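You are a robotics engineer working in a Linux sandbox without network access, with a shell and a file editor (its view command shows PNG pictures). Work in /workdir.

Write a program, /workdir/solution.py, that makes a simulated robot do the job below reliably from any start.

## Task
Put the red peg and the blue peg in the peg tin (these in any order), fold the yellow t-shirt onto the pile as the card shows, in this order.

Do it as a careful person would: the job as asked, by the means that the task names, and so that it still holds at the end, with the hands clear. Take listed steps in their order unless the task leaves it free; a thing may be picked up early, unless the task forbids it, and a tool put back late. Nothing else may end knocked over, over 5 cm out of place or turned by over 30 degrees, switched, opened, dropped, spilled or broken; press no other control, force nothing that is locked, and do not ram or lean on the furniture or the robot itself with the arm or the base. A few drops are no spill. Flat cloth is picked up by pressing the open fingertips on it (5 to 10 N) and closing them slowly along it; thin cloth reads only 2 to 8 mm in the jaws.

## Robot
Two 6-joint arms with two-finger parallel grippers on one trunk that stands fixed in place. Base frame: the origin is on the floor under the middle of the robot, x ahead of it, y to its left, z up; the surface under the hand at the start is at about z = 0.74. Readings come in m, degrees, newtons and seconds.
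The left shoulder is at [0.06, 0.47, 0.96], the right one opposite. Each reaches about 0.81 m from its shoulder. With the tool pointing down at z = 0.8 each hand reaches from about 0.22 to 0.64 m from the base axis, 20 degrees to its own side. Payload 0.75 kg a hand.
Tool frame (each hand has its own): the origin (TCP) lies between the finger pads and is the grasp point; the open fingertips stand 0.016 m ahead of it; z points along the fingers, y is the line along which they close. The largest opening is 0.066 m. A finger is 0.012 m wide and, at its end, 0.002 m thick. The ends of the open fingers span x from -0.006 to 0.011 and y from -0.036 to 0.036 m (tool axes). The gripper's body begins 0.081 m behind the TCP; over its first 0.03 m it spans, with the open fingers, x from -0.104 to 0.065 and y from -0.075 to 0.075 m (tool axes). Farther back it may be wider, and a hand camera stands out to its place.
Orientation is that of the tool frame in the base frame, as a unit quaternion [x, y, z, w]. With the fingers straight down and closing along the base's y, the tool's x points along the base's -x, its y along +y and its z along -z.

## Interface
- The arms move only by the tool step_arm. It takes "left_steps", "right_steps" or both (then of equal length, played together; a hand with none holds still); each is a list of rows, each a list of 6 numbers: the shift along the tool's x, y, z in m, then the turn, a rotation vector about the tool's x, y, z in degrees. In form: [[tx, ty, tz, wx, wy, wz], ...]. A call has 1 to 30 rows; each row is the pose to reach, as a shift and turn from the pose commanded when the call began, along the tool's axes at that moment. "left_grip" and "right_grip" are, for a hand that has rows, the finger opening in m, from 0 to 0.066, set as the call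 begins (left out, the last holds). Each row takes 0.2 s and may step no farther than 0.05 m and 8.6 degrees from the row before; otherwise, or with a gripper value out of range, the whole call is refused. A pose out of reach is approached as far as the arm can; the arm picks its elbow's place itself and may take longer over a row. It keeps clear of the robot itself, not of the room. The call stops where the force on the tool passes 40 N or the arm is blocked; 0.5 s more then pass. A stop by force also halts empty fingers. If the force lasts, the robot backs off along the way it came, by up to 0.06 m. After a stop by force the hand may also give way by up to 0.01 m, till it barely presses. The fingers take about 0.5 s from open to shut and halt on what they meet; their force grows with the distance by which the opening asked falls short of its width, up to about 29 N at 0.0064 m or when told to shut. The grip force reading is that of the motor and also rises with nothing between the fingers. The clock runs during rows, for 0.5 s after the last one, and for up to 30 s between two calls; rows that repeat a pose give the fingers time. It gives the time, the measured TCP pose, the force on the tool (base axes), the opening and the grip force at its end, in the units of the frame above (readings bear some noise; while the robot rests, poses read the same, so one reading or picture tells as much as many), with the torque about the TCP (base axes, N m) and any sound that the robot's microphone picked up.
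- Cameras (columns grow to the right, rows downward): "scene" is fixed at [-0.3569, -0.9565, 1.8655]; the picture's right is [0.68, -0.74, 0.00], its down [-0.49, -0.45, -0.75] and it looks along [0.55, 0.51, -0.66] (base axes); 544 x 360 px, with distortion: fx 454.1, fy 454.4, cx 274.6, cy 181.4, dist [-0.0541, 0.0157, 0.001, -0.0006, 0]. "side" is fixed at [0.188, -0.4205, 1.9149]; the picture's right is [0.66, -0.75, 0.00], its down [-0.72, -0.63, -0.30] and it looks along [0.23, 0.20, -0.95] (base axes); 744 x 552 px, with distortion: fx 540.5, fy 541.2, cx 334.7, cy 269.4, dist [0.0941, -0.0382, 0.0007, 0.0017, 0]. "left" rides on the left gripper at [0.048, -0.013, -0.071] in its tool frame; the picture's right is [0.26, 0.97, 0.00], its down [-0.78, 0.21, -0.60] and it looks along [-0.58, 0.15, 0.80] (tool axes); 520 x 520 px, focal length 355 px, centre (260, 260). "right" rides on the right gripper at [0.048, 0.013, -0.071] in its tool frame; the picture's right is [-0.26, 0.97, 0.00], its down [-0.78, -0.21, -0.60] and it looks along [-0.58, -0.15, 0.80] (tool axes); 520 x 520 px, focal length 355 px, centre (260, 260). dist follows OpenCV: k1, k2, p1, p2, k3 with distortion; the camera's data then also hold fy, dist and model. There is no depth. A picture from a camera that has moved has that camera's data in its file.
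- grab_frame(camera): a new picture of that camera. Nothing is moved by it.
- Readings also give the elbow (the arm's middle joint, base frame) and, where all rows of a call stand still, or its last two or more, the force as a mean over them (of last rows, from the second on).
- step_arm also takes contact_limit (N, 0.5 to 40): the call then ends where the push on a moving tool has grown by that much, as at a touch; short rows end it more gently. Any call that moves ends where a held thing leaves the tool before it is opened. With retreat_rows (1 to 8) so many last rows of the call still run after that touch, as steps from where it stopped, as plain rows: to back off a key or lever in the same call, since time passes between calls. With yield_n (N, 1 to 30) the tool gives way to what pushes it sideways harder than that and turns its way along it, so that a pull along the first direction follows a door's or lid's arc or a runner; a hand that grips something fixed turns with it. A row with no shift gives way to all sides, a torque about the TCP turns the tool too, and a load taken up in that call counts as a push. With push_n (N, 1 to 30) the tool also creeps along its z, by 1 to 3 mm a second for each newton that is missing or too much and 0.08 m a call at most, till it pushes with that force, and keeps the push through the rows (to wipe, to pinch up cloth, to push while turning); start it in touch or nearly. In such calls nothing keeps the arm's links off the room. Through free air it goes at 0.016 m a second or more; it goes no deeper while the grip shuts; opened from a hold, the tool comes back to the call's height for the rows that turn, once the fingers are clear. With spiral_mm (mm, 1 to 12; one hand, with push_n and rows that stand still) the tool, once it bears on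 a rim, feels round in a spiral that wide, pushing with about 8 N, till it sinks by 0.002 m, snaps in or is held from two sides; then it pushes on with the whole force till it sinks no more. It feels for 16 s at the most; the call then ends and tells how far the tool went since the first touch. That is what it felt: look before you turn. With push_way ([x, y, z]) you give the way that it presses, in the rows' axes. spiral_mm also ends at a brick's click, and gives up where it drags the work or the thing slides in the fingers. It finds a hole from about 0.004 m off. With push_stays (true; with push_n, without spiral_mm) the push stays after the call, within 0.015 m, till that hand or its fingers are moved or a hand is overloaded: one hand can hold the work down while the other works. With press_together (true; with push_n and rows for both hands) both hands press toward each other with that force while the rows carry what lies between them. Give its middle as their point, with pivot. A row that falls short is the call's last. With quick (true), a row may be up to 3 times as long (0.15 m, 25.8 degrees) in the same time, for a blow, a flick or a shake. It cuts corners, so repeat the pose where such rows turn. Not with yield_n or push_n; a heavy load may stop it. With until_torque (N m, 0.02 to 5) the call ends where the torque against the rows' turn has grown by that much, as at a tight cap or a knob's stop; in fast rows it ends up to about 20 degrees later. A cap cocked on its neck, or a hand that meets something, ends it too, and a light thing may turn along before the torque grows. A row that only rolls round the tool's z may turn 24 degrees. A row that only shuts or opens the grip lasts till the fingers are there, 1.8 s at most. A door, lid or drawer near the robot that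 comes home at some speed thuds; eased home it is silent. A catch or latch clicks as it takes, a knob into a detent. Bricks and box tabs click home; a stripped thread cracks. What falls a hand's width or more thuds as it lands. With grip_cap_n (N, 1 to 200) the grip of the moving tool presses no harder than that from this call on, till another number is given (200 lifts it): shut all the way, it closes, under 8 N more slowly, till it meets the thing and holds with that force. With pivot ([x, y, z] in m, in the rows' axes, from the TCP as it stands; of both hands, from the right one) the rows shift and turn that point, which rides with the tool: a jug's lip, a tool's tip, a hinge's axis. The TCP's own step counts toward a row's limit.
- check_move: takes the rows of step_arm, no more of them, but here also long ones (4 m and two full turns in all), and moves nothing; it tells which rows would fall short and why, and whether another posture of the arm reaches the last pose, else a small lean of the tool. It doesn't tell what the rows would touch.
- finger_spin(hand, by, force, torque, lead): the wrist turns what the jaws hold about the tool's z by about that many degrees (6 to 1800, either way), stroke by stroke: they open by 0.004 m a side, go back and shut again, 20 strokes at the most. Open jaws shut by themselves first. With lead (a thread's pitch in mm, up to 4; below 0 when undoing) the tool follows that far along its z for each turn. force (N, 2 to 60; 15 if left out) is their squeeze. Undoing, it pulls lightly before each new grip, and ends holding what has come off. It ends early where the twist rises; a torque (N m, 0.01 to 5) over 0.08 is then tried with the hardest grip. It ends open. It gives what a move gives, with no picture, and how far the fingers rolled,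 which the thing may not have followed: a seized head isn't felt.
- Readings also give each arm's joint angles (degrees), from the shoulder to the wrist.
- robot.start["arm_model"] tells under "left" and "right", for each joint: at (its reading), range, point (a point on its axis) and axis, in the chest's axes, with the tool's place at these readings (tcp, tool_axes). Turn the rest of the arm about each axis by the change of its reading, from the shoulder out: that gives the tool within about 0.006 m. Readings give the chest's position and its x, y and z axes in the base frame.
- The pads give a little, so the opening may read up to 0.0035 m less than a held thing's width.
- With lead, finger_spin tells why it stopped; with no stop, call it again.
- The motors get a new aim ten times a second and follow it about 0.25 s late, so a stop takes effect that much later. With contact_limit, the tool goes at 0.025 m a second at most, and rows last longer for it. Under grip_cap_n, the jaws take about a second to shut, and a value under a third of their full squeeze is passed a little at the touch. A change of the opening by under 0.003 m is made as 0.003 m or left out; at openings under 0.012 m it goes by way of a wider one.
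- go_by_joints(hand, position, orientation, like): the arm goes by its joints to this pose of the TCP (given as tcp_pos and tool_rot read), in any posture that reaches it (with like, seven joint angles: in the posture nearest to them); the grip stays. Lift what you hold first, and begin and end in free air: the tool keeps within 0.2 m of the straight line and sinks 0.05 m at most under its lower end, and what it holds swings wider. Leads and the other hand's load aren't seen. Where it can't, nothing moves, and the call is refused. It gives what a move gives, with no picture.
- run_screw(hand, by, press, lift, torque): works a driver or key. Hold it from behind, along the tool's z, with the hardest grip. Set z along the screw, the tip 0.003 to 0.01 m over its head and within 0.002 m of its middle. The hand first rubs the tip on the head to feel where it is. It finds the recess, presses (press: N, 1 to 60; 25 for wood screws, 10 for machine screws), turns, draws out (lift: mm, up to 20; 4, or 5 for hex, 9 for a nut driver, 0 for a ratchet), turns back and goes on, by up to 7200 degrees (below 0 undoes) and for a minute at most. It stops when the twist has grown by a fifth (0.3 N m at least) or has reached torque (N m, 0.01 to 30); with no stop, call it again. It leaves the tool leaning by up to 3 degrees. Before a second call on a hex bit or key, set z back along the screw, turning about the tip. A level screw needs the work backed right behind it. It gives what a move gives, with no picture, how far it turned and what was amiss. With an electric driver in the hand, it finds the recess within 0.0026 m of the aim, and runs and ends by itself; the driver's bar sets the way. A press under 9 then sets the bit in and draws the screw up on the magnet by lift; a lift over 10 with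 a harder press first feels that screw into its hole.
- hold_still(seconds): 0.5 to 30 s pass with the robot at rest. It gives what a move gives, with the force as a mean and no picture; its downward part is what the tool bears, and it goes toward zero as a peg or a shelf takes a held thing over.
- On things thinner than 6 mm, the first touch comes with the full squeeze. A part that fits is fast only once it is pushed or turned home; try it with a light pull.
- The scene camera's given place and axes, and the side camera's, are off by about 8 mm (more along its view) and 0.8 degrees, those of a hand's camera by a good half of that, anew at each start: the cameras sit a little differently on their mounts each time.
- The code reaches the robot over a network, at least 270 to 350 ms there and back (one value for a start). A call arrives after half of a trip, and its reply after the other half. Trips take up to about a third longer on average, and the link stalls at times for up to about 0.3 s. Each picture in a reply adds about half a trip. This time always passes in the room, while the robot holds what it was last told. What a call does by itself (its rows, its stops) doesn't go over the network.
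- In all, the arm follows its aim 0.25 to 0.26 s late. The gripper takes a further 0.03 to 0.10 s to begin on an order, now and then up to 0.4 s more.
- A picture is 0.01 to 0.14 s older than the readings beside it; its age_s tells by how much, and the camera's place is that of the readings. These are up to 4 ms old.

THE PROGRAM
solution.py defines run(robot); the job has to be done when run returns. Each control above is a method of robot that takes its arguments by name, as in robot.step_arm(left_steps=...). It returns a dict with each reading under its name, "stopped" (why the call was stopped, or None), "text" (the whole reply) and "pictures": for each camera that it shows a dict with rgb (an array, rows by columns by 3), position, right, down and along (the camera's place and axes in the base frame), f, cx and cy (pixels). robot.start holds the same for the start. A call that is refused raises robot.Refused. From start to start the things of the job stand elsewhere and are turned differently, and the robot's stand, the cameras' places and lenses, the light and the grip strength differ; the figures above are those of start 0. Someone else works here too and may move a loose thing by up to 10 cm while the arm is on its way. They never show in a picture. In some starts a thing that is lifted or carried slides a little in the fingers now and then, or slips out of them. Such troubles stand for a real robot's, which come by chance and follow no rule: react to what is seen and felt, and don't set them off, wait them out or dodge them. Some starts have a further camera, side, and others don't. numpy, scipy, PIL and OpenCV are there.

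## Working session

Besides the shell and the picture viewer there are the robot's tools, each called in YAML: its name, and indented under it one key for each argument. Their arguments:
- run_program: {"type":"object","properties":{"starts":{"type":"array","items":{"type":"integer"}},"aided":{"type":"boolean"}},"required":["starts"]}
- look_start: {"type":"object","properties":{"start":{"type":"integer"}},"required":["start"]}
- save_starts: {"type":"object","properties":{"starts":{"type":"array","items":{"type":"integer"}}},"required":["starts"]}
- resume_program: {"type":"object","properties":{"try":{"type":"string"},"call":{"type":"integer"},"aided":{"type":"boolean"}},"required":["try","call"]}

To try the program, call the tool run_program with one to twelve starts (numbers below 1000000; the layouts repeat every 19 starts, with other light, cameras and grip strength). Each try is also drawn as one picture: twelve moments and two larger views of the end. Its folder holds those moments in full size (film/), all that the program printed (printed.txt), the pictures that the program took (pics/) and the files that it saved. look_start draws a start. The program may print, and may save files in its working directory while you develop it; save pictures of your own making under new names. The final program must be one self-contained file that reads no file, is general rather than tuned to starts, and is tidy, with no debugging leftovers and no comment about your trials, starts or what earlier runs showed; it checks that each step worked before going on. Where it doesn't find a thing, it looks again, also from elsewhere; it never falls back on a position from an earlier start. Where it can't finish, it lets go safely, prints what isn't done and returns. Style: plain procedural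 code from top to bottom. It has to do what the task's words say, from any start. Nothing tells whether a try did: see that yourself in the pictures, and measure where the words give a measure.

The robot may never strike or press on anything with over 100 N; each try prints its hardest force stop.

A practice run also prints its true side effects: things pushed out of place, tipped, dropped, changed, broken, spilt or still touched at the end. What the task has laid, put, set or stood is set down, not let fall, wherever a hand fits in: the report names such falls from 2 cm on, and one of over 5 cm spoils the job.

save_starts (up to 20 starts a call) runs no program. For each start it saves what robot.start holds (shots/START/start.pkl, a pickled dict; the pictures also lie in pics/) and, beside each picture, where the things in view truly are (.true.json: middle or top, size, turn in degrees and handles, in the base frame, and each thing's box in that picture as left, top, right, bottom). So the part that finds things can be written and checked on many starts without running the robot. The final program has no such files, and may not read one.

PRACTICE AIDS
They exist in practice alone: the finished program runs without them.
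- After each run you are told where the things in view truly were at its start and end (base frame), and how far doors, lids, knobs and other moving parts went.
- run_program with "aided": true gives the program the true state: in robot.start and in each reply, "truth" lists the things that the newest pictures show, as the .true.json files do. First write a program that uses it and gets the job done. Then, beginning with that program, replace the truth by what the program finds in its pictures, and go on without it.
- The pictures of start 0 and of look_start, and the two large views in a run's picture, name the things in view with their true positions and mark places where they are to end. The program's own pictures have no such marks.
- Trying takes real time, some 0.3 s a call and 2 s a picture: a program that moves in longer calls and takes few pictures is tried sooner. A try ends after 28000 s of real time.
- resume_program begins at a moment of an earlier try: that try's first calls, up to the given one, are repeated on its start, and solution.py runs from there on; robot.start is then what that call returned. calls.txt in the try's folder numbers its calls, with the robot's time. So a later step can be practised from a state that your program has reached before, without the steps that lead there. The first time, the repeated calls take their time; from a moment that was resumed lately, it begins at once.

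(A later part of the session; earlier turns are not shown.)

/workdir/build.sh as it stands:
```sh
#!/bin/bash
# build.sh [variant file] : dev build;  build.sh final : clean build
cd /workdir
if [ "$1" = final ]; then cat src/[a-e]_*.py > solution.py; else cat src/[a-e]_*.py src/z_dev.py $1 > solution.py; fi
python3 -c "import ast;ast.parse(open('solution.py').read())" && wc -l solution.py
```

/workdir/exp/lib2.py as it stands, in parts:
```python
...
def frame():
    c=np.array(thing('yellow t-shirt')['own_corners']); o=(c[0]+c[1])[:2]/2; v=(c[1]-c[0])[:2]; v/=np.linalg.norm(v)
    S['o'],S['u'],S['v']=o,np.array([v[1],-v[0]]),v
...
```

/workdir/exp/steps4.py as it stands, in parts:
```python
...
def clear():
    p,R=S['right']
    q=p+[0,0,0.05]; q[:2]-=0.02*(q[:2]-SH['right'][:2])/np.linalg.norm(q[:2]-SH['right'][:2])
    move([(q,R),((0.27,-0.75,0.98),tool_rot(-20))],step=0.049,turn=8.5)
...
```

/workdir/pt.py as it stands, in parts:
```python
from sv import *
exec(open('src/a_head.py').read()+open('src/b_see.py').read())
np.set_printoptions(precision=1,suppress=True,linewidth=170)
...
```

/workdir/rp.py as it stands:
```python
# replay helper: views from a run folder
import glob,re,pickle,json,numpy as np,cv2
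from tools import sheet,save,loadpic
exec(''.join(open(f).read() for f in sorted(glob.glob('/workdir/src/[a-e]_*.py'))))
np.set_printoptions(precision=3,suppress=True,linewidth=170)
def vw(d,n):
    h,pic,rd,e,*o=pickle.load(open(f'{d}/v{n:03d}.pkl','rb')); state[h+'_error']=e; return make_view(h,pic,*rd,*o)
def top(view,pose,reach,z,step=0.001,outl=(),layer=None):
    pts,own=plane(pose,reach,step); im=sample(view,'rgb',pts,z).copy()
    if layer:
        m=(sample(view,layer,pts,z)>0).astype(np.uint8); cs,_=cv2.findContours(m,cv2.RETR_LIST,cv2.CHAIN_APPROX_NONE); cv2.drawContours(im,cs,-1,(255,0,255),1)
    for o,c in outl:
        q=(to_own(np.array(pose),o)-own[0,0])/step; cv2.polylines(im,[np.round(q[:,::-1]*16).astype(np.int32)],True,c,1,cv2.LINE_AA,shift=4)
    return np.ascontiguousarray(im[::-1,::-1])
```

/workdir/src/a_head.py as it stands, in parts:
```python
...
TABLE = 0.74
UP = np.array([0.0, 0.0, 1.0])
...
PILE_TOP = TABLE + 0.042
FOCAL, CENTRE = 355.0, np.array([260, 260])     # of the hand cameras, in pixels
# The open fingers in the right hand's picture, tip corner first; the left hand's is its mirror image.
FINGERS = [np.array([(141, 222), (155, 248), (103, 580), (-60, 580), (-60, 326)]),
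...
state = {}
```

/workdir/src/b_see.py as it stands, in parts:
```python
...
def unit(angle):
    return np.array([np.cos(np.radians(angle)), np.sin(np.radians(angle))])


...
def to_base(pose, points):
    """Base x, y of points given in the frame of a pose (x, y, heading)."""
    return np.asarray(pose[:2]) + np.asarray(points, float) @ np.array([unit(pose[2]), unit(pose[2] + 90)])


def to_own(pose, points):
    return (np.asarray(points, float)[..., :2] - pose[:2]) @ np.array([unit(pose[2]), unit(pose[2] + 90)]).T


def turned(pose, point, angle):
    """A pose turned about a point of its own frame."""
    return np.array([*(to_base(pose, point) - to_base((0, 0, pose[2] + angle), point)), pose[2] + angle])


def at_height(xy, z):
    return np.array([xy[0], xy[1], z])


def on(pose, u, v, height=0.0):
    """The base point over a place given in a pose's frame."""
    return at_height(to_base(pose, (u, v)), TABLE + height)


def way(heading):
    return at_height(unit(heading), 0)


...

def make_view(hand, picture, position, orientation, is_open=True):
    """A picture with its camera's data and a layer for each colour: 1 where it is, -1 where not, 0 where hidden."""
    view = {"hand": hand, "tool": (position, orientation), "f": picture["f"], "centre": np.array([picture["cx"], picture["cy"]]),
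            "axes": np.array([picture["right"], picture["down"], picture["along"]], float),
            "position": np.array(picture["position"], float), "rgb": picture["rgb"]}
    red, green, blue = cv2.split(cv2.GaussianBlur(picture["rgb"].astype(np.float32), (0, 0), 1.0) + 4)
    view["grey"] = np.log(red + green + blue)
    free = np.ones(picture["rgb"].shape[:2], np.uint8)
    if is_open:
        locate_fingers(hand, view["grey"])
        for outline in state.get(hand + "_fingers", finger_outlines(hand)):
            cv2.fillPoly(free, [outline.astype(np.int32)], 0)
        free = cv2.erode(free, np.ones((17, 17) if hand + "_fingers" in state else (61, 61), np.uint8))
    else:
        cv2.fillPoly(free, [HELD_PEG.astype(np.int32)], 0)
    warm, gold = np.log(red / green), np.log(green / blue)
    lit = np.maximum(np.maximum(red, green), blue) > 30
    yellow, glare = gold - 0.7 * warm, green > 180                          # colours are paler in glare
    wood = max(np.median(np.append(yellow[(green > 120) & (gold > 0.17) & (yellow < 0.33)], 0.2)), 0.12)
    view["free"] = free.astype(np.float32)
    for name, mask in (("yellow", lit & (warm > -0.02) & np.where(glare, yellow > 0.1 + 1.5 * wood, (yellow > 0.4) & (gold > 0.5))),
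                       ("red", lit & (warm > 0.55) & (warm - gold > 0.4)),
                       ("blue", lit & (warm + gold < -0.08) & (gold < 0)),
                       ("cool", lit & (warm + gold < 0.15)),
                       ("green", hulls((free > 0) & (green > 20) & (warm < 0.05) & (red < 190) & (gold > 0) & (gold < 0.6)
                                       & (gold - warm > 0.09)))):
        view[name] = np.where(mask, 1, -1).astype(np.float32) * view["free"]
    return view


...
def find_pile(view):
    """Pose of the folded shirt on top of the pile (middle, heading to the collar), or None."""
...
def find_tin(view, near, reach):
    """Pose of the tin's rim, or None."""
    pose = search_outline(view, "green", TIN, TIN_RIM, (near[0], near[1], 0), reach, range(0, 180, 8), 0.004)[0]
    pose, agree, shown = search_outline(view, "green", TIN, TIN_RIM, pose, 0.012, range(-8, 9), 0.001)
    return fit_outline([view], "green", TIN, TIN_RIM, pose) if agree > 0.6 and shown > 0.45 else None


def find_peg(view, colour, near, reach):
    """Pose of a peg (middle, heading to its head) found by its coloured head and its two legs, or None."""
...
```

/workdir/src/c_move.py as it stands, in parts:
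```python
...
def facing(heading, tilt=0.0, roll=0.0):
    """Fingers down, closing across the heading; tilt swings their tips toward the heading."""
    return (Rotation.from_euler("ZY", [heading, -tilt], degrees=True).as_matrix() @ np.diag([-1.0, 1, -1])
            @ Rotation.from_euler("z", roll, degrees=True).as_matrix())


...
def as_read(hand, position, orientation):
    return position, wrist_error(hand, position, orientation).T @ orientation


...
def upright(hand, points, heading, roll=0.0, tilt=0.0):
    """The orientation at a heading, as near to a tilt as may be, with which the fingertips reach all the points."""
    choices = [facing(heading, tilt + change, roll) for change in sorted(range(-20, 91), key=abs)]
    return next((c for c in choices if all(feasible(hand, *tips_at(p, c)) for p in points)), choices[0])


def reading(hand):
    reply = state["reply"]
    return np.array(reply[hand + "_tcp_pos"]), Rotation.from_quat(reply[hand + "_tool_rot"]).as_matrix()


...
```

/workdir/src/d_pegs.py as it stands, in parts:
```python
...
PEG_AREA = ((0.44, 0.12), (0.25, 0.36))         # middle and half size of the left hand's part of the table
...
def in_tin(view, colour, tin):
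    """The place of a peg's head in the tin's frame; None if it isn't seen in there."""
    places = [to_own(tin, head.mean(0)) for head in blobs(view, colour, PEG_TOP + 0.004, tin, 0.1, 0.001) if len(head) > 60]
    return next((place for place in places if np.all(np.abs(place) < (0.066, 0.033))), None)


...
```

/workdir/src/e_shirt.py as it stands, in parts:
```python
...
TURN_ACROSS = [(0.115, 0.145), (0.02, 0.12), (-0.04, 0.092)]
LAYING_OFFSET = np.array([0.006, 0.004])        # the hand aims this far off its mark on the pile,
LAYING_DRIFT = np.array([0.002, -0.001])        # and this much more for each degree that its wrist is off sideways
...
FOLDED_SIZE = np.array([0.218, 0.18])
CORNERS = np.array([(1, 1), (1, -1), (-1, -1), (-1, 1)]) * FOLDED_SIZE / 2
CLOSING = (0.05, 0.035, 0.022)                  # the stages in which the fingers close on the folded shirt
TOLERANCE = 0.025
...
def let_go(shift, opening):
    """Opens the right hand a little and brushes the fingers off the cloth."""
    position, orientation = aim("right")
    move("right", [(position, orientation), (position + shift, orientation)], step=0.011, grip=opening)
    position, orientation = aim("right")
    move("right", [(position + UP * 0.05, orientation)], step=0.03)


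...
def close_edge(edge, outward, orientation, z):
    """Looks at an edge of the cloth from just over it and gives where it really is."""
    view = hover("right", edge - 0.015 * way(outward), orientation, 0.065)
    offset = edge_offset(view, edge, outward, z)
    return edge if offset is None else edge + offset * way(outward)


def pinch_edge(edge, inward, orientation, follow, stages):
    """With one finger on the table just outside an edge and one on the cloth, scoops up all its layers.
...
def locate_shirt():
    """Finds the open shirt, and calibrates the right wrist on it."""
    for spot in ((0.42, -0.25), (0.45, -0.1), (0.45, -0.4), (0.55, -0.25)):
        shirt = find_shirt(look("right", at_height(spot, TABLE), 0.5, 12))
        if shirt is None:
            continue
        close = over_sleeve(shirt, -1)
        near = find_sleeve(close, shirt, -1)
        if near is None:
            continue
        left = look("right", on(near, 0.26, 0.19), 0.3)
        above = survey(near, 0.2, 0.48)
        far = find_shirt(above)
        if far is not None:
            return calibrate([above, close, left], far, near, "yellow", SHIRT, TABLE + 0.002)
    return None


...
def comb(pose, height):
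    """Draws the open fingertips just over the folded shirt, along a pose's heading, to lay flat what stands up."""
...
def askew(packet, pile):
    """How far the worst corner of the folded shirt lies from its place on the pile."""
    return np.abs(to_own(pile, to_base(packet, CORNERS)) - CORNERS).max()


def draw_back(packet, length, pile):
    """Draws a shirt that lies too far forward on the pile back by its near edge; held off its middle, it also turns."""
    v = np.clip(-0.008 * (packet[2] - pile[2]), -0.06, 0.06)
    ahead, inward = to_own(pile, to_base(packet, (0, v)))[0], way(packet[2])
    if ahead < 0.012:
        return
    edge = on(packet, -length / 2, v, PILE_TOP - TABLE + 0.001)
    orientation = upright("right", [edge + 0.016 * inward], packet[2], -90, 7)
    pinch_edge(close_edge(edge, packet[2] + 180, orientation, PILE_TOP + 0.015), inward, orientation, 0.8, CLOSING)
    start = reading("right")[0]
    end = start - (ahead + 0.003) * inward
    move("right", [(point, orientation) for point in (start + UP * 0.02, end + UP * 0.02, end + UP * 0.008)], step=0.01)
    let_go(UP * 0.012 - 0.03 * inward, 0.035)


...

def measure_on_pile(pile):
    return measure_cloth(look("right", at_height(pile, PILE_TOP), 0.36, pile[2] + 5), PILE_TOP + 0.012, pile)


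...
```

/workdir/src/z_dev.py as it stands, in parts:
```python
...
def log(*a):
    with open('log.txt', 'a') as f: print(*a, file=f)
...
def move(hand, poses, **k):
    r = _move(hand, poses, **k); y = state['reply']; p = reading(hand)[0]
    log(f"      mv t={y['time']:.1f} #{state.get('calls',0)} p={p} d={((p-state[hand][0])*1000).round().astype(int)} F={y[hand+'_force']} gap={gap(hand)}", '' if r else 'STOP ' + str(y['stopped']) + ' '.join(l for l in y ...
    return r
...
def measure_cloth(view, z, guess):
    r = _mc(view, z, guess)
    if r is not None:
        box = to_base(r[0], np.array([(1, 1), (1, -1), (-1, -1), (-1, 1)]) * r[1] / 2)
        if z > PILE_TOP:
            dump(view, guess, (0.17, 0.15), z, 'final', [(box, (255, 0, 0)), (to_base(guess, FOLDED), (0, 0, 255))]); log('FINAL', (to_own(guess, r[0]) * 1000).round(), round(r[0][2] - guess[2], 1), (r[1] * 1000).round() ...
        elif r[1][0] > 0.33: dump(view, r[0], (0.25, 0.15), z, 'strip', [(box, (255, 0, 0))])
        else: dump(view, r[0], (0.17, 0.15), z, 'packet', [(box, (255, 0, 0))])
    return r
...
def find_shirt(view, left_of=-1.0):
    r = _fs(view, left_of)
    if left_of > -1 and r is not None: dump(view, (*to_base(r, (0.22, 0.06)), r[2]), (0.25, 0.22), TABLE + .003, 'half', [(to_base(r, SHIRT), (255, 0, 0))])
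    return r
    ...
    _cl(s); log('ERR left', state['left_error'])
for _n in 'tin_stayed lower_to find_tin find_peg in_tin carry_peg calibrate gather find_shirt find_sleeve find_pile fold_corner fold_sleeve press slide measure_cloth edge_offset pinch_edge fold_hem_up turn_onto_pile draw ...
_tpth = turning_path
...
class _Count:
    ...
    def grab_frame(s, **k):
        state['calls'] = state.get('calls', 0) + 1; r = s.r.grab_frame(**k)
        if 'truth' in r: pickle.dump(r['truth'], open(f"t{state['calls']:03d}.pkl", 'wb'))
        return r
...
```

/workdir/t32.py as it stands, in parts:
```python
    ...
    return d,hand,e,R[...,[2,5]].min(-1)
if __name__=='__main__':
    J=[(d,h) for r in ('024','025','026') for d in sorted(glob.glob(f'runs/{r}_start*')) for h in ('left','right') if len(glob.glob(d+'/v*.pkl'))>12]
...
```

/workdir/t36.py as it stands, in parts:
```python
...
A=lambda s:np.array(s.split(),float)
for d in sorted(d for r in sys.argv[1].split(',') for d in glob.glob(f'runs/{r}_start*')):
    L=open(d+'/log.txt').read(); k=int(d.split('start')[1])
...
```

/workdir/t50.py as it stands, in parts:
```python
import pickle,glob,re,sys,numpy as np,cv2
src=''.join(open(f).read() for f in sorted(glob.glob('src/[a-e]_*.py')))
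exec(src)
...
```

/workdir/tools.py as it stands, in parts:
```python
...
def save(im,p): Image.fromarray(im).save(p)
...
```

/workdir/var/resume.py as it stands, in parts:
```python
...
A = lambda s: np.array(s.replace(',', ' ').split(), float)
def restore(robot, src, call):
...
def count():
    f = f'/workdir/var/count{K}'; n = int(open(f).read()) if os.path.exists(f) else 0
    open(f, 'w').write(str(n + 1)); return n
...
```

```bash
cd /workdir && rm -f var/count* && cat > var/fix2.py <<'E'
def truth(tag):
    r = state['robot'].r.grab_frame(camera='right'); T = {t['name']: t for t in r.get('truth', [])}
    y = T.get('yellow t-shirt'); tp = np.array(TP[K])
    log('TRUTH', tag, 'c', (to_own(tp, y['centre']) * 1000).round().astype(int), 'z', y['centre'][2], 'top', y['top_z'], 'corners', (to_own(tp, y['corners']) * 1000).round().astype(int).tolist(), 'neck', (to_own(tp, y['neck']) * 1000).round().astype(int))
def tug(packet, size, pile, place, outward, gain):
    inward = -way(packet[2] + outward)
    edge = on(packet, *place, PILE_TOP - TABLE + 0.001)
    shift = at_height(to_base(pile, place) - edge[:2], 0)
    shift *= gain + 0.003 / np.linalg.norm(shift)
    first = upright("right", [edge + 0.016 * inward], packet[2], -90, 7) if outward == 180 else upright("right", [edge + 0.016 * inward], packet[2])
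    last = Rotation.from_euler("z", pile[2] - packet[2], degrees=True).as_matrix() @ first
    log('SHIFT', (to_own((0, 0, pile[2]), shift) * 1000).round())
    pinch_edge(close_edge(edge, packet[2] + outward, first, PILE_TOP + 0.015), inward, first, 0.8, CLOSING)
    start = reading("right")[0]
    move("right", [(start + UP * 0.02, first), (start + shift + UP * 0.02, last), (start + shift + UP * 0.008, last)], step=0.01)
    let_go(UP * 0.012 - 0.03 * inward, 0.035)
def run(robot):
    L = restore(robot, '045', AT[K]); n = count()
    pile = A(re.findall(r'find_pile\(view\) -> \[(.*?)\]', L)[-1])
    packet, size, _ = measure_on_pile(pile); truth('before'); log('VAR', n, 'ASK', askew(packet, pile))
    if n == 0: tug(packet, size, pile, (-size[0] / 2, 0.0), 180, 1.0)
    if n == 1: tug(packet, size, pile, (-size[0] / 2, 0.04), 180, 1.0)
    if n == 2: tug(packet, size, pile, (-0.055, -size[1] / 2 + 0.005), -90, 1.0)
    found = measure_on_pile(pile); truth('after'); log('ASK', askew(found[0], pile))
AT = {1301: 214, 1296: 227, 1294: 223}
TP = {1301: (0.524, -0.752, 3), 1296: (0.451, -0.643, -9), 1294: (0.379, -0.637, -3)}
E
./build.sh "var/resume.py var/fix2.py"; sed -n '219,223p' runs/045_start1301/calls.txt;  sed -n '232,236p' runs/045_start1296/calls.txt
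```

```text
1219 solution.py
219 345.3 s grab_frame
220 348.9 s step_arm
221 349.2 s grab_frame
222 352.3 s step_arm
223 352.6 s grab_frame
232 365.4 s grab_frame
233 368.9 s step_arm
234 369.2 s grab_frame
235 372.4 s step_arm
236 372.8 s grab_frame
```

resume_program:
  try: "045_start1301"
  call: 221
  aided: true

```text
start 1301: the program ran to its end; ended at 375 s after 18 calls; force stops 0; side effects: none; picture: runs/046_start1301/film.png
truly, at the start (base frame, m): red peg middle [0.388, 0.013, 0.748], turned 99.0 degrees; wash tin top [0.495, 0.02, 0.744], turned -90.0 degrees; blue peg middle [0.402, 0.18, 0.748], turned -90.0 degrees; yellow t-shirt middle [0.531, -0.329, 0.742], its own corners (two of the hem, then the upper outer ends) [[0.309, -0.508, 0.742], [0.291, -0.175, 0.742], [0.633, -0.071, 0.743], [0.659, -0.575, 0.743]], the middle of its top edge [0.734, -0.319, 0.742], 100% lying open; peg tin middle [0.495, 0.02, 0.757], turned -90.0 degrees
truly, at the end (base frame, m): red peg middle [0.467, 0.026, 0.752], turned 90.0 degrees; wash tin top [0.491, 0.022, 0.744], turned -91.0 degrees; blue peg middle [0.507, 0.024, 0.752], turned -92.0 degrees; yellow t-shirt middle [0.499, -0.761, 0.794], its own corners (two of the hem, then the upper outer ends) [[0.588, -0.671, 0.789], [0.576, -0.769, 0.791], [0.552, -0.697, 0.788], [0.552, -0.814, 0.797]], the middle of its top edge [0.616, -0.77, 0.783], 27% lying open; folded blue t-shirt middle [0.524, -0.752, 0.771], turned -87.0 degrees; folded green t-shirt middle [0.535, -0.746, 0.75], turned -90.0 degrees
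```

resume_program:
  try: "045_start1301"
  call: 221
  aided: true

```text
start 1301: the program ran to its end; ended at 374 s after 18 calls; force stops 0; side effects: none; picture: runs/047_start1301/film.png
truly, at the start (base frame, m): red peg middle [0.388, 0.013, 0.748], turned 99.0 degrees; wash tin top [0.495, 0.02, 0.744], turned -90.0 degrees; blue peg middle [0.402, 0.18, 0.748], turned -90.0 degrees; yellow t-shirt middle [0.531, -0.329, 0.742], its own corners (two of the hem, then the upper outer ends) [[0.309, -0.508, 0.742], [0.291, -0.175, 0.742], [0.633, -0.071, 0.743], [0.659, -0.575, 0.743]], the middle of its top edge [0.734, -0.319, 0.742], 100% lying open; peg tin middle [0.495, 0.02, 0.757], turned -90.0 degrees
truly, at the end (base frame, m): red peg middle [0.467, 0.026, 0.752], turned 90.0 degrees; wash tin top [0.491, 0.022, 0.744], turned -91.0 degrees; blue peg middle [0.507, 0.024, 0.752], turned -92.0 degrees; yellow t-shirt middle [0.502, -0.749, 0.791], its own corners (two of the hem, then the upper outer ends) [[0.579, -0.648, 0.77], [0.579, -0.753, 0.788], [0.553, -0.681, 0.787], [0.562, -0.798, 0.798]], the middle of its top edge [0.621, -0.743, 0.783], 27% lying open; folded blue t-shirt middle [0.544, -0.763, 0.771], turned -85.0 degrees; folded green t-shirt middle [0.551, -0.752, 0.75], turned -88.0 degrees
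```

resume_program:
  try: "045_start1301"
  call: 221
  aided: true

```text
start 1301: the program ran to its end; ended at 373 s after 18 calls; force stops 0; side effects: none; picture: runs/048_start1301/film.png
truly, at the start (base frame, m): red peg middle [0.388, 0.013, 0.748], turned 99.0 degrees; wash tin top [0.495, 0.02, 0.744], turned -90.0 degrees; blue peg middle [0.402, 0.18, 0.748], turned -90.0 degrees; yellow t-shirt middle [0.531, -0.329, 0.742], its own corners (two of the hem, then the upper outer ends) [[0.309, -0.508, 0.742], [0.291, -0.175, 0.742], [0.633, -0.071, 0.743], [0.659, -0.575, 0.743]], the middle of its top edge [0.734, -0.319, 0.742], 100% lying open; peg tin middle [0.495, 0.02, 0.757], turned -90.0 degrees
truly, at the end (base frame, m): red peg middle [0.467, 0.026, 0.752], turned 90.0 degrees; wash tin top [0.491, 0.022, 0.744], turned -91.0 degrees; blue peg middle [0.507, 0.024, 0.752], turned -92.0 degrees; yellow t-shirt middle [0.528, -0.764, 0.794], its own corners (two of the hem, then the upper outer ends) [[0.614, -0.672, 0.787], [0.601, -0.771, 0.79], [0.58, -0.698, 0.788], [0.584, -0.816, 0.801]], the middle of its top edge [0.646, -0.772, 0.774], 28% lying open; folded blue t-shirt middle [0.524, -0.752, 0.771], turned -87.0 degrees; folded green t-shirt middle [0.535, -0.746, 0.75], turned -90.0 degrees
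```

```bash
cd /workdir; for d in runs/04[6-9]_*; do echo $d; grep -E "TRUTH|FINAL|SHIFT|ASK" $d/log.txt | cut -c1-170; done; cat fin2.py; python3 fin2.py 3 046,047,048
```

```text
runs/046_start1301
FINAL [11.  4.] -11.5 [223. 190.] 0.819
TRUTH before c [0 4] z 0.794 top 0.818 corners [[-120, -55], [100, -105], [123, 70], [-84, 101]] neck [119 -30]
VAR 0 ASK 0.030673811557886704
SHIFT [-14. -29.]
FINAL [-11.  -5.] -1.5 [218. 188.] 0.835
TRUTH after c [-25  -8] z 0.794 top 0.822 corners [[-127, 62], [-127, -84], [82, -94], [79, 79]] neck [ 91 -23]
ASK 0.01369329809450559
runs/047_start1301
FINAL [11.  4.] -12.0 [223. 190.] 0.818
TRUTH before c [0 4] z 0.794 top 0.818 corners [[-120, -55], [100, -105], [123, 70], [-84, 101]] neck [119 -30]
VAR 1 ASK 0.03181999773841676
SHIFT [-23. -29.]
FINAL [-7.  5.] 0.5 [214. 182.] 0.828
TRUTH after c [-22   4] z 0.791 top 0.818 corners [[-115, 61], [-112, -82], [100, -74], [76, 99]] neck [97  4]
ASK 0.007471353150431223
runs/048_start1301
FINAL [11.  4.] -12.0 [223. 190.] 0.818
TRUTH before c [0 4] z 0.794 top 0.818 corners [[-120, -55], [100, -105], [123, 70], [-84, 101]] neck [119 -30]
VAR 2 ASK 0.03181999773841676
SHIFT [  8. -20.]
FINAL [ 9. -8.] -3.5 [207. 192.] 0.913
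TRUTH after c [  3 -12] z 0.794 top 0.82 corners [[-98, 62], [-95, -96], [109, -97], [114, 71]] neck [121 -26]
ASK 0.015243270368161824
# fin2.py cols RUN_startK ... : last view on the pile
import sys
from rp import *
ims=[]; cols=int(sys.argv[1]); res=0.0009
for a in sys.argv[2:]:
  for d in sorted(glob.glob(f'runs/{a}*')):
    L=open(d+'/log.txt').read().split('\n'); l=[l for l in L if 'measure_cloth' in l and '0.7940' in l]
    if not l: continue
    l=l[-1]; n=int(re.search(r'#(\d+)',l).group(1)); p=[float(x) for x in re.search(r'\[(.*?)\]',l).group(1).split()]
    state.clear(); v=vw(d,n); im=top(v,p,(0.135,0.125),PILE_TOP+.008,res,outl=[(to_base(p,np.array([(1,1),(1,-1),(-1,-1),(-1,1)])*[.1145,.0945]),(0,0,255))]); cv2.putText(im,d[5:].replace('start',''),(2,14),0,0.5,(0,255,0),1); ims.append(im)
while len(ims)%cols: ims.append(ims[0]*0)
cv2.imwrite('v/a.png',np.vstack([np.hstack(ims[i:i+cols]) for i in range(0,len(ims),cols)])[...,::-1])Traceback (most recent call last):
  File "/workdir/fin2.py", line 12, in <module>
    cv2.imwrite('v/a.png',np.vstack([np.hstack(ims[i:i+cols]) for i in range(0,len(ims),cols)])[...,::-1])
                          ~~~~~~~~~^^^^^^^^^^^^^^^^^^^^^^^^^^^^^^^^^^^^^^^^^^^^^^^^^^^^^^^^^^^^
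    return _nx.concatenate(arrs, 0, dtype=dtype, casting=casting)
           ~~~~~~~~~~~~~~~^^^^^^^^^^^^^^^^^^^^^^^^^^^^^^^^^^^^^^^
ValueError: need at least one array to concatenate
```

```bash
cd /workdir && python3 fin2.py 4 045_start1301 046 047 048; grep -A12 SHIFT runs/047_start1301/log.txt | cut -c1-150;  grep -A12 SHIFT runs/048_start1301/log.txt | cut -c1-150
```

```text
SHIFT [-23. -29.]
      mv t=354.6 #3 p=[ 0.4493 -0.7009  0.8596] d=[ 7 -4 -4] F=[2.5, -1.8, 2.7] gap=0.0658  
354.6 #4 edge_offset(view,[ 0.429 -0.695  0.783],171.3550,0.7970) -> -0.0010
      mv t=356.1 #5 p=[ 0.4553 -0.7024  0.8278] d=[ 3 -4 -5] F=[-6.6, 4.1, 2.2] gap=0.0658  
      mv t=357.3 #6 p=[ 0.4593 -0.7046  0.8131] d=[ 7 -6 -2] F=[-1.1, 0.4, 4.0] gap=0.0658  
      mv t=358.8 #7 p=[ 0.4596 -0.704   0.8043] d=[ 12 -10   5] F=[2.6, -2.0, 15.5] gap=0.0658  
358.8 #7 press([ 0.453 -0.699  0.803],#,5.5000) -> [-0.005  0.004 -0.003]
      mv t=359.8 #8 p=[ 0.4578 -0.7034  0.8021] d=[ 5 -8  3] F=[-11.9, 6.5, 15.3] gap=0.0504  
      mv t=361.4 #9 p=[ 0.465  -0.7028  0.8014] d=[ 8 -7  3] F=[-10.8, 7.2, 25.4] gap=0.0358  
      mv t=362.9 #10 p=[ 0.4676 -0.7014  0.8027] d=[ 7 -5 -4] F=[-4.4, 3.6, 4.8] gap=0.0207  
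      mv t=364.4 #11 p=[ 0.4712 -0.7028  0.8029] d=[ 6 -6 -3] F=[-8.5, 5.1, 7.3] gap=0.0084  
364.4 #11 pinch_edge([ 0.43  -0.695  0.783],[ 0.989 -0.15  -0.   ],#,0.8000,(0.0500,0.0350,0.0220)) -> [ 0.469 -0.701  0.783]
      mv t=366.8 #12 p=[ 0.4559 -0.7358  0.8075] d=[ 6 -3 -3] F=[-6.3, 4.0, 4.5] gap=0.0081  
SHIFT [  8. -20.]
      mv t=353.6 #3 p=[ 0.4739 -0.8218  0.8633] d=[ 6 -5 -1] F=[1.2, -1.5, 3.4] gap=0.0658  
353.6 #4 edge_offset(view,[ 0.466 -0.832  0.783],-98.6450,0.7970) -> -0.0070
      mv t=355.1 #5 p=[ 0.4785 -0.8057  0.8296] d=[ 8 -6  1] F=[0.8, 0.0, 3.4] gap=0.0658  
      mv t=356.4 #6 p=[ 0.4789 -0.8058  0.8114] d=[ 8 -6  0] F=[1.5, -1.1, 3.5] gap=0.0658  
      mv t=357.8 #7 p=[ 0.4788 -0.8054  0.8051] d=[14 -9 10] F=[6.3, -5.2, 16.9] gap=0.0658  
357.8 #7 press([ 0.47  -0.8    0.799],#,5.5000) -> [-0.006  0.004 -0.004]
      mv t=359.4 #8 p=[ 0.4796 -0.8001  0.8048] d=[14 -9 10] F=[0.6, 0.1, 15.7] gap=0.0498  
      mv t=360.9 #9 p=[ 0.4807 -0.794   0.8045] d=[15 -7  9] F=[5.8, -3.9, 15.0] gap=0.0356  
      mv t=362.5 #10 p=[ 0.482  -0.7892  0.8044] d=[16 -6  9] F=[5.9, -3.7, 15.3] gap=0.0204  
      mv t=364.4 #11 p=[ 0.4823 -0.7895  0.8048] d=[ 15 -11   9] F=[6.7, -5.6, 12.4] gap=0.0098  
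364.4 #11 pinch_edge([ 0.467 -0.825  0.783],[ 0.15   0.989 -0.   ],#,0.8000,(0.0500,0.0350,0.0220)) -> [ 0.473 -0.785  0.783]
      mv t=367.0 #12 p=[ 0.4985 -0.8114  0.8095] d=[ 7 -2 -3] F=[-10.0, 6.9, 3.2] gap=0.0095  
```

View /workdir/v/a.png

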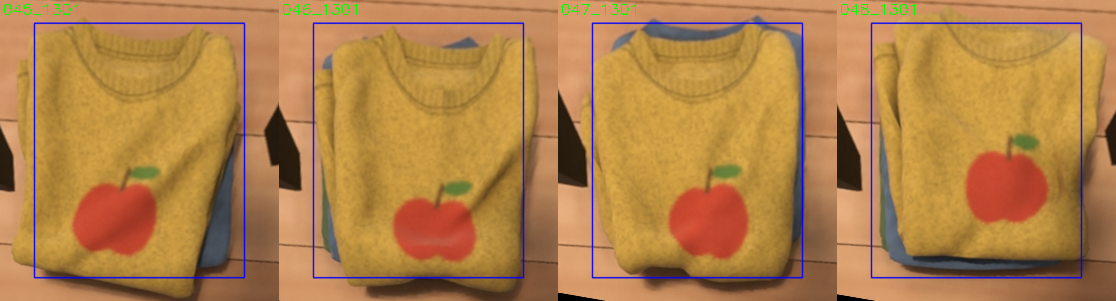

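```bash
cd /workdir
python3 - <<'E'
s=open('src/e_shirt.py').read()
a=s.index("def draw_back("); b=s.index("def measure_on_pile(")
s=s[:a]+'''def tugged(packet, place, pull):
    """The pose that the folded shirt takes when a place on it is drawn aside, both given in its own frame."""
    lever = np.array([[0, -1], [1, 0]]) @ (place - WEIGHT) / SPREAD
    turn = lever @ pull / (1 + lever @ lever)
    return turned(np.array([*to_base(packet, pull - turn * lever), packet[2]]), WEIGHT, np.degrees(turn / SPREAD))


def plan_tug(packet, size, pile):
    """The place on the shirt's near or right edge, its outward heading and the pull that best square it on the pile.

    The pile has to show beside that place, for the outer finger to stand on.  None if no pull gains much.
    """
    least, plan = askew(packet, pile) - 0.006, None
    for outward, along in product((180, -90), np.linspace(-0.3, 0.3, 7)):
        place = (unit(outward) / 2 + along * unit(outward + 90)) * size
        if (FOLDED_SIZE / 2 * unit(outward) - to_own(pile, to_base(packet, place))) @ unit(outward) < 0.008:
            continue
        for angle, length in product(range(-60, 61, 10), np.arange(0.008, 0.04, 0.003)):
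            pull = length * unit(outward + angle)
            cost = askew(tugged(packet, place - 0.025 * unit(outward), pull), pile) + 0.03 * length
            if cost < least:
                least, plan = cost, (place, outward, pull)
    return plan


def tug(packet, place, outward, pull):
    """Pinches an edge of the shirt on the pile and draws it aside."""
    edge, inward = on(packet, *place, PILE_TOP - TABLE + 0.001), -way(packet[2] + outward)
    first = upright("right", [edge + 0.016 * inward], packet[2], *((-90, 7) if outward == 180 else (0, 0)))
    last = Rotation.from_euler("z", tugged(packet, place, pull)[2] - packet[2], degrees=True).as_matrix() @ first
    pinch_edge(close_edge(edge, packet[2] + outward, first, PILE_TOP + 0.015), inward, first, 0.8, CLOSING)
    start = reading("right")[0]
    end = start + on(packet, *pull) - on(packet, 0, 0)
    move("right", [(start + UP * 0.02, first), (end + UP * 0.02, last), (end + UP * 0.008, last)], step=0.01)
    let_go(UP * 0.012 - 0.03 * inward, 0.035)


def smooth_on(pile):
    """Strokes the shirt on the pile toward the edge by which it was carried."""
    for u, height in ((-0.035, 0.034), (0.035, 0.034), (0, 0.033)):
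        comb(np.array([*to_base(pile, (u, 0)), pile[2] - 90]), PILE_TOP - TABLE + height)


'''+s[b:]
s=s.replace('''    found = measure_on_pile(pile)
    if found is not None and 0.022 < askew(found[0], pile) < 0.06:
        draw_back(found[0], found[1][0], pile)
        found = measure_on_pile(pile)
''','''    found = measure_on_pile(pile)
    for _ in range(2):
        plan = None if found is None or askew(found[0], pile) < 0.02 else plan_tug(*found[:2], pile)
        if plan is None:
            break
        tug(found[0], *plan)
        found = measure_on_pile(pile)
''')
s=s.replace("CLOSING = (","""WEIGHT = np.array([-0.01, 0.0])                 # the folded shirt's middle of weight,
SPREAD = 0.076                                  # and how far its weight lies from there on the mean
CLOSING = (""")
s=s.replace("np.array([0.006, 0.004])        #","np.array([0.006, 0.001])        #")
open('src/e_shirt.py','w').write(s)

s=open('src/b_see.py').read()
s=s.replace('''def make_view(''','''def colour_cast(warm, gold, green):
    """How much warmer than usual a picture shows the bare table."""
    wood = (green > 0.75 * np.percentile(green, 90)) & (gold - 0.7 * warm < 0.33) & (warm > 0)
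    return np.clip([np.median(warm[wood]), np.median(gold[wood])] - WOOD, 0, 0.3) if wood.sum() > 1000 else np.zeros(2)


def make_view(''')
s=s.replace('''    warm, gold = np.log(red / green), np.log(green / blue)
''','''    warm, gold = np.log(red / green), np.log(green / blue)
    cast = state.setdefault(hand + "_cast", colour_cast(warm, gold, green))
    warm, gold = warm - cast[0], gold - cast[1]
''')
open('src/b_see.py','w').write(s)
s=open('src/a_head.py').read()
s=s.replace('''# The open fingers in the right''','''WOOD = np.array([0.27, 0.32])                   # the table's usual colour: log of red to green, and of green to blue
# The open fingers in the right''')
open('src/a_head.py','w').write(s)
s=open('src/z_dev.py').read()
s=s.replace("draw_back askew'","plan_tug tug'")
s=s.replace("log('FINAL', (to_own(guess, r[0]) * 1000).round(),","log('FINAL', (to_own(guess, r[0]) * 1000).round(),").replace("np.prod(r[1]), 3))","np.prod(r[1]), 3), 'askew', round(askew(r[0], guess) * 1000))")
open('src/z_dev.py','w').write(s)
E
cat > t52.py <<'E'
# replay logged detections under colour casts
import pickle,glob,re,sys,numpy as np,cv2
from multiprocessing import Pool
cv2.setNumThreads(1)
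exec(''.join(open(f).read() for f in sorted(glob.glob('src/[a-e]_*.py'))))
A=lambda s:np.array(s.replace(',',' ').split(),float)
def job(a):
    d,gain,wb=a
    L=open(d+'/log.txt').read(); state.clear(); G=np.array(gain)
    def tint(im):
        return np.where(im>=254,255 if False else np.clip(im*np.maximum(G,1),0,255),np.clip(im*G,0,255)).astype(np.uint8)
    for h in('left','right'):
        im=tint(cv2.imread(d+f'/pics/000_{h}.png')[...,::-1].astype(float))
        r,g,b=cv2.split(cv2.GaussianBlur(im.astype(np.float32),(0,0),1.0)+4)
        state[h+'_cast']=colour_cast(np.log(r/g),np.log(g/b),g) if wb else np.zeros(2)
    bad=[]; n=0
    for f in sorted(glob.glob(d+'/v*.pkl')):
        c=int(f[-7:-4]); h,pic,rd,e,o=pickle.load(open(f,'rb')); state[h+'_error']=e
        v=make_view(h,{**pic,'rgb':tint(pic['rgb'].astype(float))},*rd,o)
        for name,args,res in re.findall(rf' #{c} (find_tin|find_peg|find_pile|in_tin|measure_cloth|find_shirt)\((.*)\) -> (.*)',L):
            want=None if res=='None' else A(re.search(r'\[(.*?)\]',res).group(1))
            br=re.search(r'\[(.*?)\]',args); col='red' if 'red' in args else 'blue'
            if name=='find_tin': got=find_tin(v,A(br.group(1)),0.12) if br else find_tin(v,PEG_AREA[0],0.33)
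            if name=='find_peg': got=find_peg(v,col,A(br.group(1)),0.15) if br else find_peg(v,col,*PEG_AREA)
            if name=='find_pile': got=find_pile(v)
            if name=='in_tin': got=in_tin(v,col,A(br.group(1)))
            if name=='find_shirt': got=find_shirt(v,-0.04 if ',' in args else -1.0)
            if name=='measure_cloth':
                got=measure_cloth(v,float(args.split(',')[1]),A(br.group(1))); got=got and got[0]
            n+=1
            if (got is None)!=(want is None): bad.append(f"{name}#{c}{'-' if got is None else '+'}")
            elif got is not None and np.abs(got[:2]-want[:2]).max()>0.004: bad.append(f"{name}#{c}:{np.abs(got[:2]-want[:2]).max()*1000:.0f}")
    return d[5:],n,state['left_cast'].round(2),state['right_cast'].round(2),bad
if __name__=='__main__':
    ds=sorted(d for r in sys.argv[1].split(',') for d in glob.glob(f'runs/{r}_start*'))
    for gain,wb in eval(sys.argv[2]):
        R=Pool().map(job,[(d,gain,wb) for d in ds]); print('==',gain,wb,sum(len(r[4]) for r in R),'of',sum(r[1] for r in R))
        for r in R:
            if r[4] and wb: print('  ',r[0],r[2],r[3],*r[4])
E
nproc; time python3 t52.py 041,045 "[((1,1,1),1),((1.06,0.92,0.82),0),((1.06,0.92,0.82),1),((0.87,1,1.12),1)]"
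```

```text
2
== (1, 1, 1) 1 4 of 697
   041_start1236 [0. 0.] [0. 0.] measure_cloth#131:4
   045_start1310 [0.17 0.13] [0.04 0.  ] find_tin#16+ find_tin#20+ find_tin#24+
== (1.06, 0.92, 0.82) 0 30 of 697
== (1.06, 0.92, 0.82) 1 13 of 697
   041_start1236 [0.   0.11] [0.1  0.04] find_shirt#3:12
   041_start1238 [0.   0.07] [0.12 0.18] find_peg#44-
   041_start1255 [0.13 0.11] [0.07 0.08] find_shirt#3:16
   041_start1290 [0.12 0.09] [0.12 0.03] find_peg#42:121
   045_start1293 [0.   0.07] [0.04 0.04] find_tin#16:36 find_peg#42-
   045_start1297 [0.   0.03] [0.04 0.03] find_tin#16:10 find_peg#48-
   045_start1309 [0.   0.08] [0.14 0.11] find_tin#16- find_peg#42-
   045_start1310 [0.26 0.24] [0.16 0.11] find_tin#16+ find_tin#20+ find_tin#24+
== (0.87, 1, 1.12) 1 56 of 697
   041_start1236 [0. 0.] [0. 0.] in_tin#18+ find_peg#42:172 measure_cloth#131:4
   041_start1238 [0. 0.] [0. 0.] find_peg#44-
   041_start1240 [0. 0.] [0. 0.] in_tin#18+ find_peg#48- find_pile#79:4
   041_start1241 [0. 0.] [0. 0.] find_peg#42:107 find_peg#44-
   041_start1243 [0. 0.] [0. 0.] in_tin#18+ in_tin#40+ find_peg#42+ find_peg#44:79
   041_start1250 [0. 0.] [0. 0.] in_tin#42+ find_peg#44:151 find_peg#46-
   041_start1255 [0. 0.] [0. 0.] find_shirt#3:17 in_tin#18+ in_tin#40+
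   041_start1272 [0. 0.] [0. 0.] find_tin#16:15 in_tin#20+ in_tin#42+ find_tin#66:9 in_tin#70:22
   041_start1290 [0. 0.] [0. 0.] in_tin#18+ in_tin#40+ find_peg#42:121 find_peg#46+ in_tin#73:21
   041_start1291 [0. 0.] [0. 0.] find_tin#16:9 find_peg#50:99
   045_start1292 [0. 0.] [0. 0.] in_tin#18+ in_tin#40+ find_peg#44-
   045_start1293 [0. 0.] [0. 0.] find_peg#42:173
   045_start1295 [0. 0.] [0. 0.] find_shirt#9- in_tin#18+ find_peg#44- find_peg#46:87 find_shirt#66-
   045_start1296 [0. 0.] [0. 0.] find_peg#44:71
   045_start1297 [0. 0.] [0. 0.] find_shirt#9:6 find_peg#42+ find_peg#48- find_peg#50:73
   045_start1298 [0. 0.] [0. 0.] in_tin#18+
   045_start1299 [0. 0.] [0. 0.] in_tin#18+ find_peg#46-
   045_start1300 [0. 0.] [0. 0.] in_tin#18+ in_tin#40+ find_peg#42+ find_peg#46-
   045_start1301 [0. 0.] [0. 0.] find_pile#73:4
   045_start1310 [0.13 0.03] [0. 0.] find_tin#16+ find_tin#20+ find_tin#24+
real	3m1.926s
user	5m41.859s
sys	0m11.041s
```

```bash
cd /workdir && cat > t53.py <<'E'
import glob,re,numpy as np,cv2
seen={}
for f in sorted(glob.glob('runs/*_start*/pics/000_left.png')):
    k=int(re.search(r'(?:start|shots/)(\d+)',f).group(1)); seen.setdefault(k,f)
def cast(f):
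    im=cv2.GaussianBlur(cv2.imread(f).astype(np.float32),(0,0),1.0)+4
    b,g,r=cv2.split(im); warm,gold=np.log(r/g),np.log(g/b)
    m=(g>0.75*np.percentile(g,90))&(gold-0.7*warm<0.33)&(warm>0)
    fl=(g>25)&(g<100)&(warm>0.15)&(gold-0.7*warm<0.2)
    return [np.median(warm[m]),np.median(gold[m]),np.median(g[m]),np.median(r[m]),np.median(warm[fl]),np.median(gold[fl]),np.median(g[fl]),fl.mean()]
R=np.array([[k,h,*cast(f.replace('left',['left','right'][h]))] for k,f in seen.items() for h in (0,1)])
np.save('v/cast.npy',R)
im=np.full((800,1200,3),255,np.uint8)
def plot(x,y,xr,yr,i,j,t):
    for a,b,h,r in zip(x,y,R[:,1],R[:,5]): cv2.circle(im,(int(400*j+400*(a-xr[0])/(xr[1]-xr[0])),int(400*i+400-400*(b-yr[0])/(yr[1]-yr[0]))),2,(0,0,255) if r>250 else ((255,0,0) if h else (0,140,0)),-1)
    cv2.rectangle(im,(400*j,400*i),(400*j+400,400*i+400),0); cv2.putText(im,f'{t} {xr} {yr}',(400*j+3,400*i+15),0,0.42,0)
plot(R[:,4],R[:,2],(130,260),(0,.5),0,0,'g/woodwarm'); plot(R[:,4],R[:,3],(130,260),(0,.5),1,0,'g/woodgold')
plot(R[:,6],R[:,2],(.3,.9),(0,.5),0,1,'flwarm/woodwarm'); plot(R[:,7],R[:,3],(.1,.7),(0,.5),1,1,'flgold/woodgold')
plot(R[:,6],R[:,7],(.3,.9),(.1,.7),0,2,'flwarm/flgold'); plot(R[:,8],R[:,6],(20,100),(.3,.9),1,2,'flg/flwarm')
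cv2.imwrite('v/a.png',im)
np.set_printoptions(precision=2,suppress=True,linewidth=200)
o=R[np.argsort(R[:,6]+R[:,7])]; print(o[:6]); print(o[-4:]); print(np.median(R,0))
E
python3 t53.py
```

```text
[[ 553.      1.      0.22    0.23  157.51  189.95    0.2     0.21   33.73    0.11]
 [1200.      1.      0.03    0.21  248.46  258.28    0.2     0.22   57.23    0.15]
 [1015.      1.      0.16    0.22  155.83  196.1     0.19    0.24   33.92    0.09]
 [ 916.      1.      0.17    0.22  187.99  235.23    0.22    0.22   39.24    0.12]
 [ 957.      1.      0.18    0.22  176.67  219.37    0.21    0.23   37.44    0.14]
 [ 975.      1.      0.21    0.21  138.78  173.18    0.2     0.24   35.32    0.1 ]]
[[ 249.      0.      0.21    0.31  203.53  254.58    0.43    0.39   75.21    0.3 ]
 [ 956.      0.      0.19    0.34  205.24  258.46    0.43    0.39   52.46    0.3 ]
 [1218.      1.      0.39    0.39  159.65  227.79    0.41    0.42   32.14    0.08]
 [1310.      0.      0.44    0.45  165.01  257.98    0.67    0.5    45.85    0.38]]
[963.     0.5    0.24   0.3  180.38 230.03   0.31   0.31  43.75   0.17]
```

View /workdir/v/a.png

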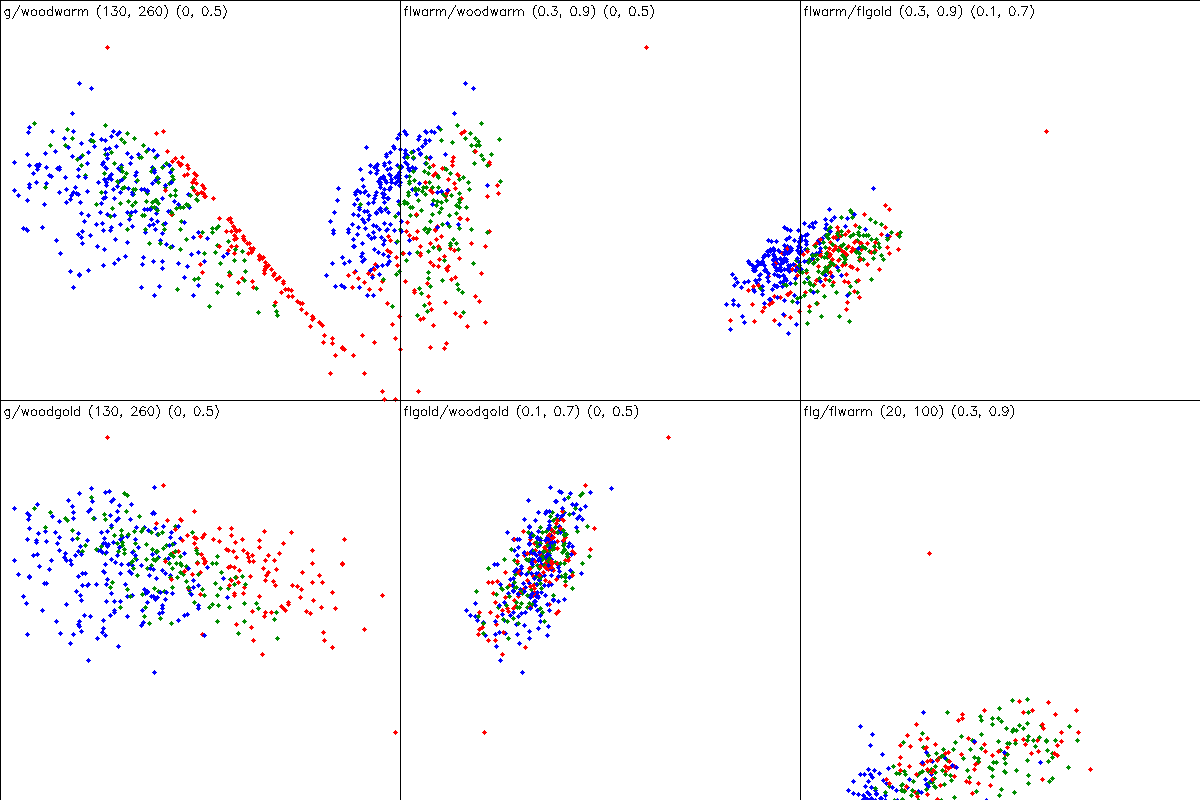

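```bash
cd /workdir && rm -f var/count* && cat > var/fix3.py <<'E'
def truth(tag):
    r = state['robot'].r.grab_frame(camera='right'); T = {t['name']: t for t in r.get('truth', [])}
    y = T.get('yellow t-shirt'); tp = np.array(TP[K])
    log('TRUTH', tag, 'c', (to_own(tp, y['centre']) * 1000).round().astype(int), 'z', y['centre'][2], 'top', y['top_z'], 'corners', (to_own(tp, y['corners']) * 1000).round().astype(int).tolist(), 'neck', (to_own(tp, y['neck']) * 1000).round().astype(int))
def run(robot):
    L = restore(robot, *AT[K]); n = count()
    pile = A(re.findall(r'find_pile\(view\) -> \[(.*?)\]', L)[-1])
    p, r = state['right']
    state['right'] = p, min((as_read('right', p, facing(pile[2] + 5, t))[1] for t in range(-20, 50, 3)), key=lambda c: np.abs(c - r).sum())
    found = measure_on_pile(pile); truth('before')
    for _ in range(2):
        plan = None if found is None or askew(found[0], pile) < 0.02 else plan_tug(*found[:2], pile)
        if plan is None: break
        a = tugged(found[0], plan[0] - 0.025 * unit(plan[1]), plan[2]); log('PLAN', plan, (to_own(pile, a) * 1000).round(), round(a[2] - pile[2], 1))
        tug(found[0], *plan)
        found = measure_on_pile(pile); truth('after')
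AT = {1301: ('045', 214), 1296: ('045', 227), 1294: ('045', 223), 1241: ('041', 184)}
TP = {1301: (0.524, -0.752, 3), 1296: (0.451, -0.643, -9), 1294: (0.379, -0.637, -3), 1241: (0.545, -0.689, 5)}
E
./build.sh "var/resume.py var/fix3.py"; python3 - <<'E'
import glob,time
exec(''.join(open(f).read() for f in sorted(glob.glob('/workdir/src/[a-e]_*.py'))))
pile=np.zeros(3)
for u,v,y,l,w in [(10,4,-12,223,190),(4,13,-8,225,178),(7,2,-8.5,223,184),(-5,-13,7,217,172),(17,-5,-1.5,231,179),(0,20,0,220,180),(-20,0,0,220,180),(0,-20,0,220,180),(0,0,10,220,180),(5,10,8,220,180),(15,-15,-6,220,180)]:
    p=np.array([u/1e3,v/1e3,y]); t=time.time(); pl=plan_tug(p,np.array([l,w])/1e3,pile)
    print((u,v,y),round(askew(p,pile)*1e3),pl and ((pl[0]*1e3).round(),pl[1],(pl[2]*1e3).round(),(tugged(p,pl[0]-.025*unit(pl[1]),pl[2])*[1e3,1e3,1]).round()),round(time.time()-t,2))
E
```

```text
1247 solution.py
(10, 4, -12) 31 (array([-111.,   57.]), 180, array([-21., -25.]), array([-0., -1., -0.])) 0.06
(4, 13, -8) 29 (array([-67., -89.]), -90, array([  8., -22.]), array([ 2.,  1., -0.])) 0.07
(7, 2, -8.5) 22 (array([-111.,   55.]), 180, array([-15., -18.]), array([-0., -2., -0.])) 0.04
(-5, -13, 7) 27 None 0.0
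(17, -5, -1.5) 19 (array([-115.,   36.]), 180, array([-17.,   3.]), array([1., 1., 0.])) 0.07
(0, 20, 0) 20 (array([  0., -90.]), -90, array([  0., -20.]), array([ 1.,  0., -1.])) 0.07
(-20, 0, 0) 20 None 0.0
(0, -20, 0) 20 None 0.0
(0, 0, 10) 20 (array([-110.,  -54.]), 180, array([-13.,  23.]), array([-6.,  7.,  0.])) 0.03
(5, 10, 8) 26 (array([ 66., -90.]), -90, array([-15., -18.]), array([ 1.,  1., -0.])) 0.06
(15, -15, -6) 27 (array([-110.,   54.]), 180, array([-26.,   0.]), array([-5., -5., -0.])) 0.07
```

resume_program:
  try: "045_start1301"
  call: 221
  aided: true

```text
start 1301: the program ran to its end; ended at 375 s after 18 calls; force stops 0; side effects: none; picture: runs/049_start1301/film.png
truly, at the start (base frame, m): red peg middle [0.388, 0.013, 0.748], turned 99.0 degrees; wash tin top [0.495, 0.02, 0.744], turned -90.0 degrees; blue peg middle [0.402, 0.18, 0.748], turned -90.0 degrees; yellow t-shirt middle [0.531, -0.329, 0.742], its own corners (two of the hem, then the upper outer ends) [[0.309, -0.508, 0.742], [0.291, -0.175, 0.742], [0.633, -0.071, 0.743], [0.659, -0.575, 0.743]], the middle of its top edge [0.734, -0.319, 0.742], 100% lying open; peg tin middle [0.495, 0.02, 0.757], turned -90.0 degrees
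truly, at the end (base frame, m): red peg middle [0.467, 0.026, 0.752], turned 90.0 degrees; wash tin top [0.491, 0.022, 0.744], turned -91.0 degrees; blue peg middle [0.507, 0.024, 0.752], turned -92.0 degrees; yellow t-shirt middle [0.502, -0.743, 0.794], its own corners (two of the hem, then the upper outer ends) [[0.583, -0.653, 0.788], [0.582, -0.752, 0.789], [0.553, -0.679, 0.787], [0.563, -0.794, 0.797]], the middle of its top edge [0.617, -0.732, 0.783], 26% lying open; folded blue t-shirt middle [0.524, -0.752, 0.771], turned -87.0 degrees; folded green t-shirt middle [0.535, -0.746, 0.75], turned -90.0 degrees
```

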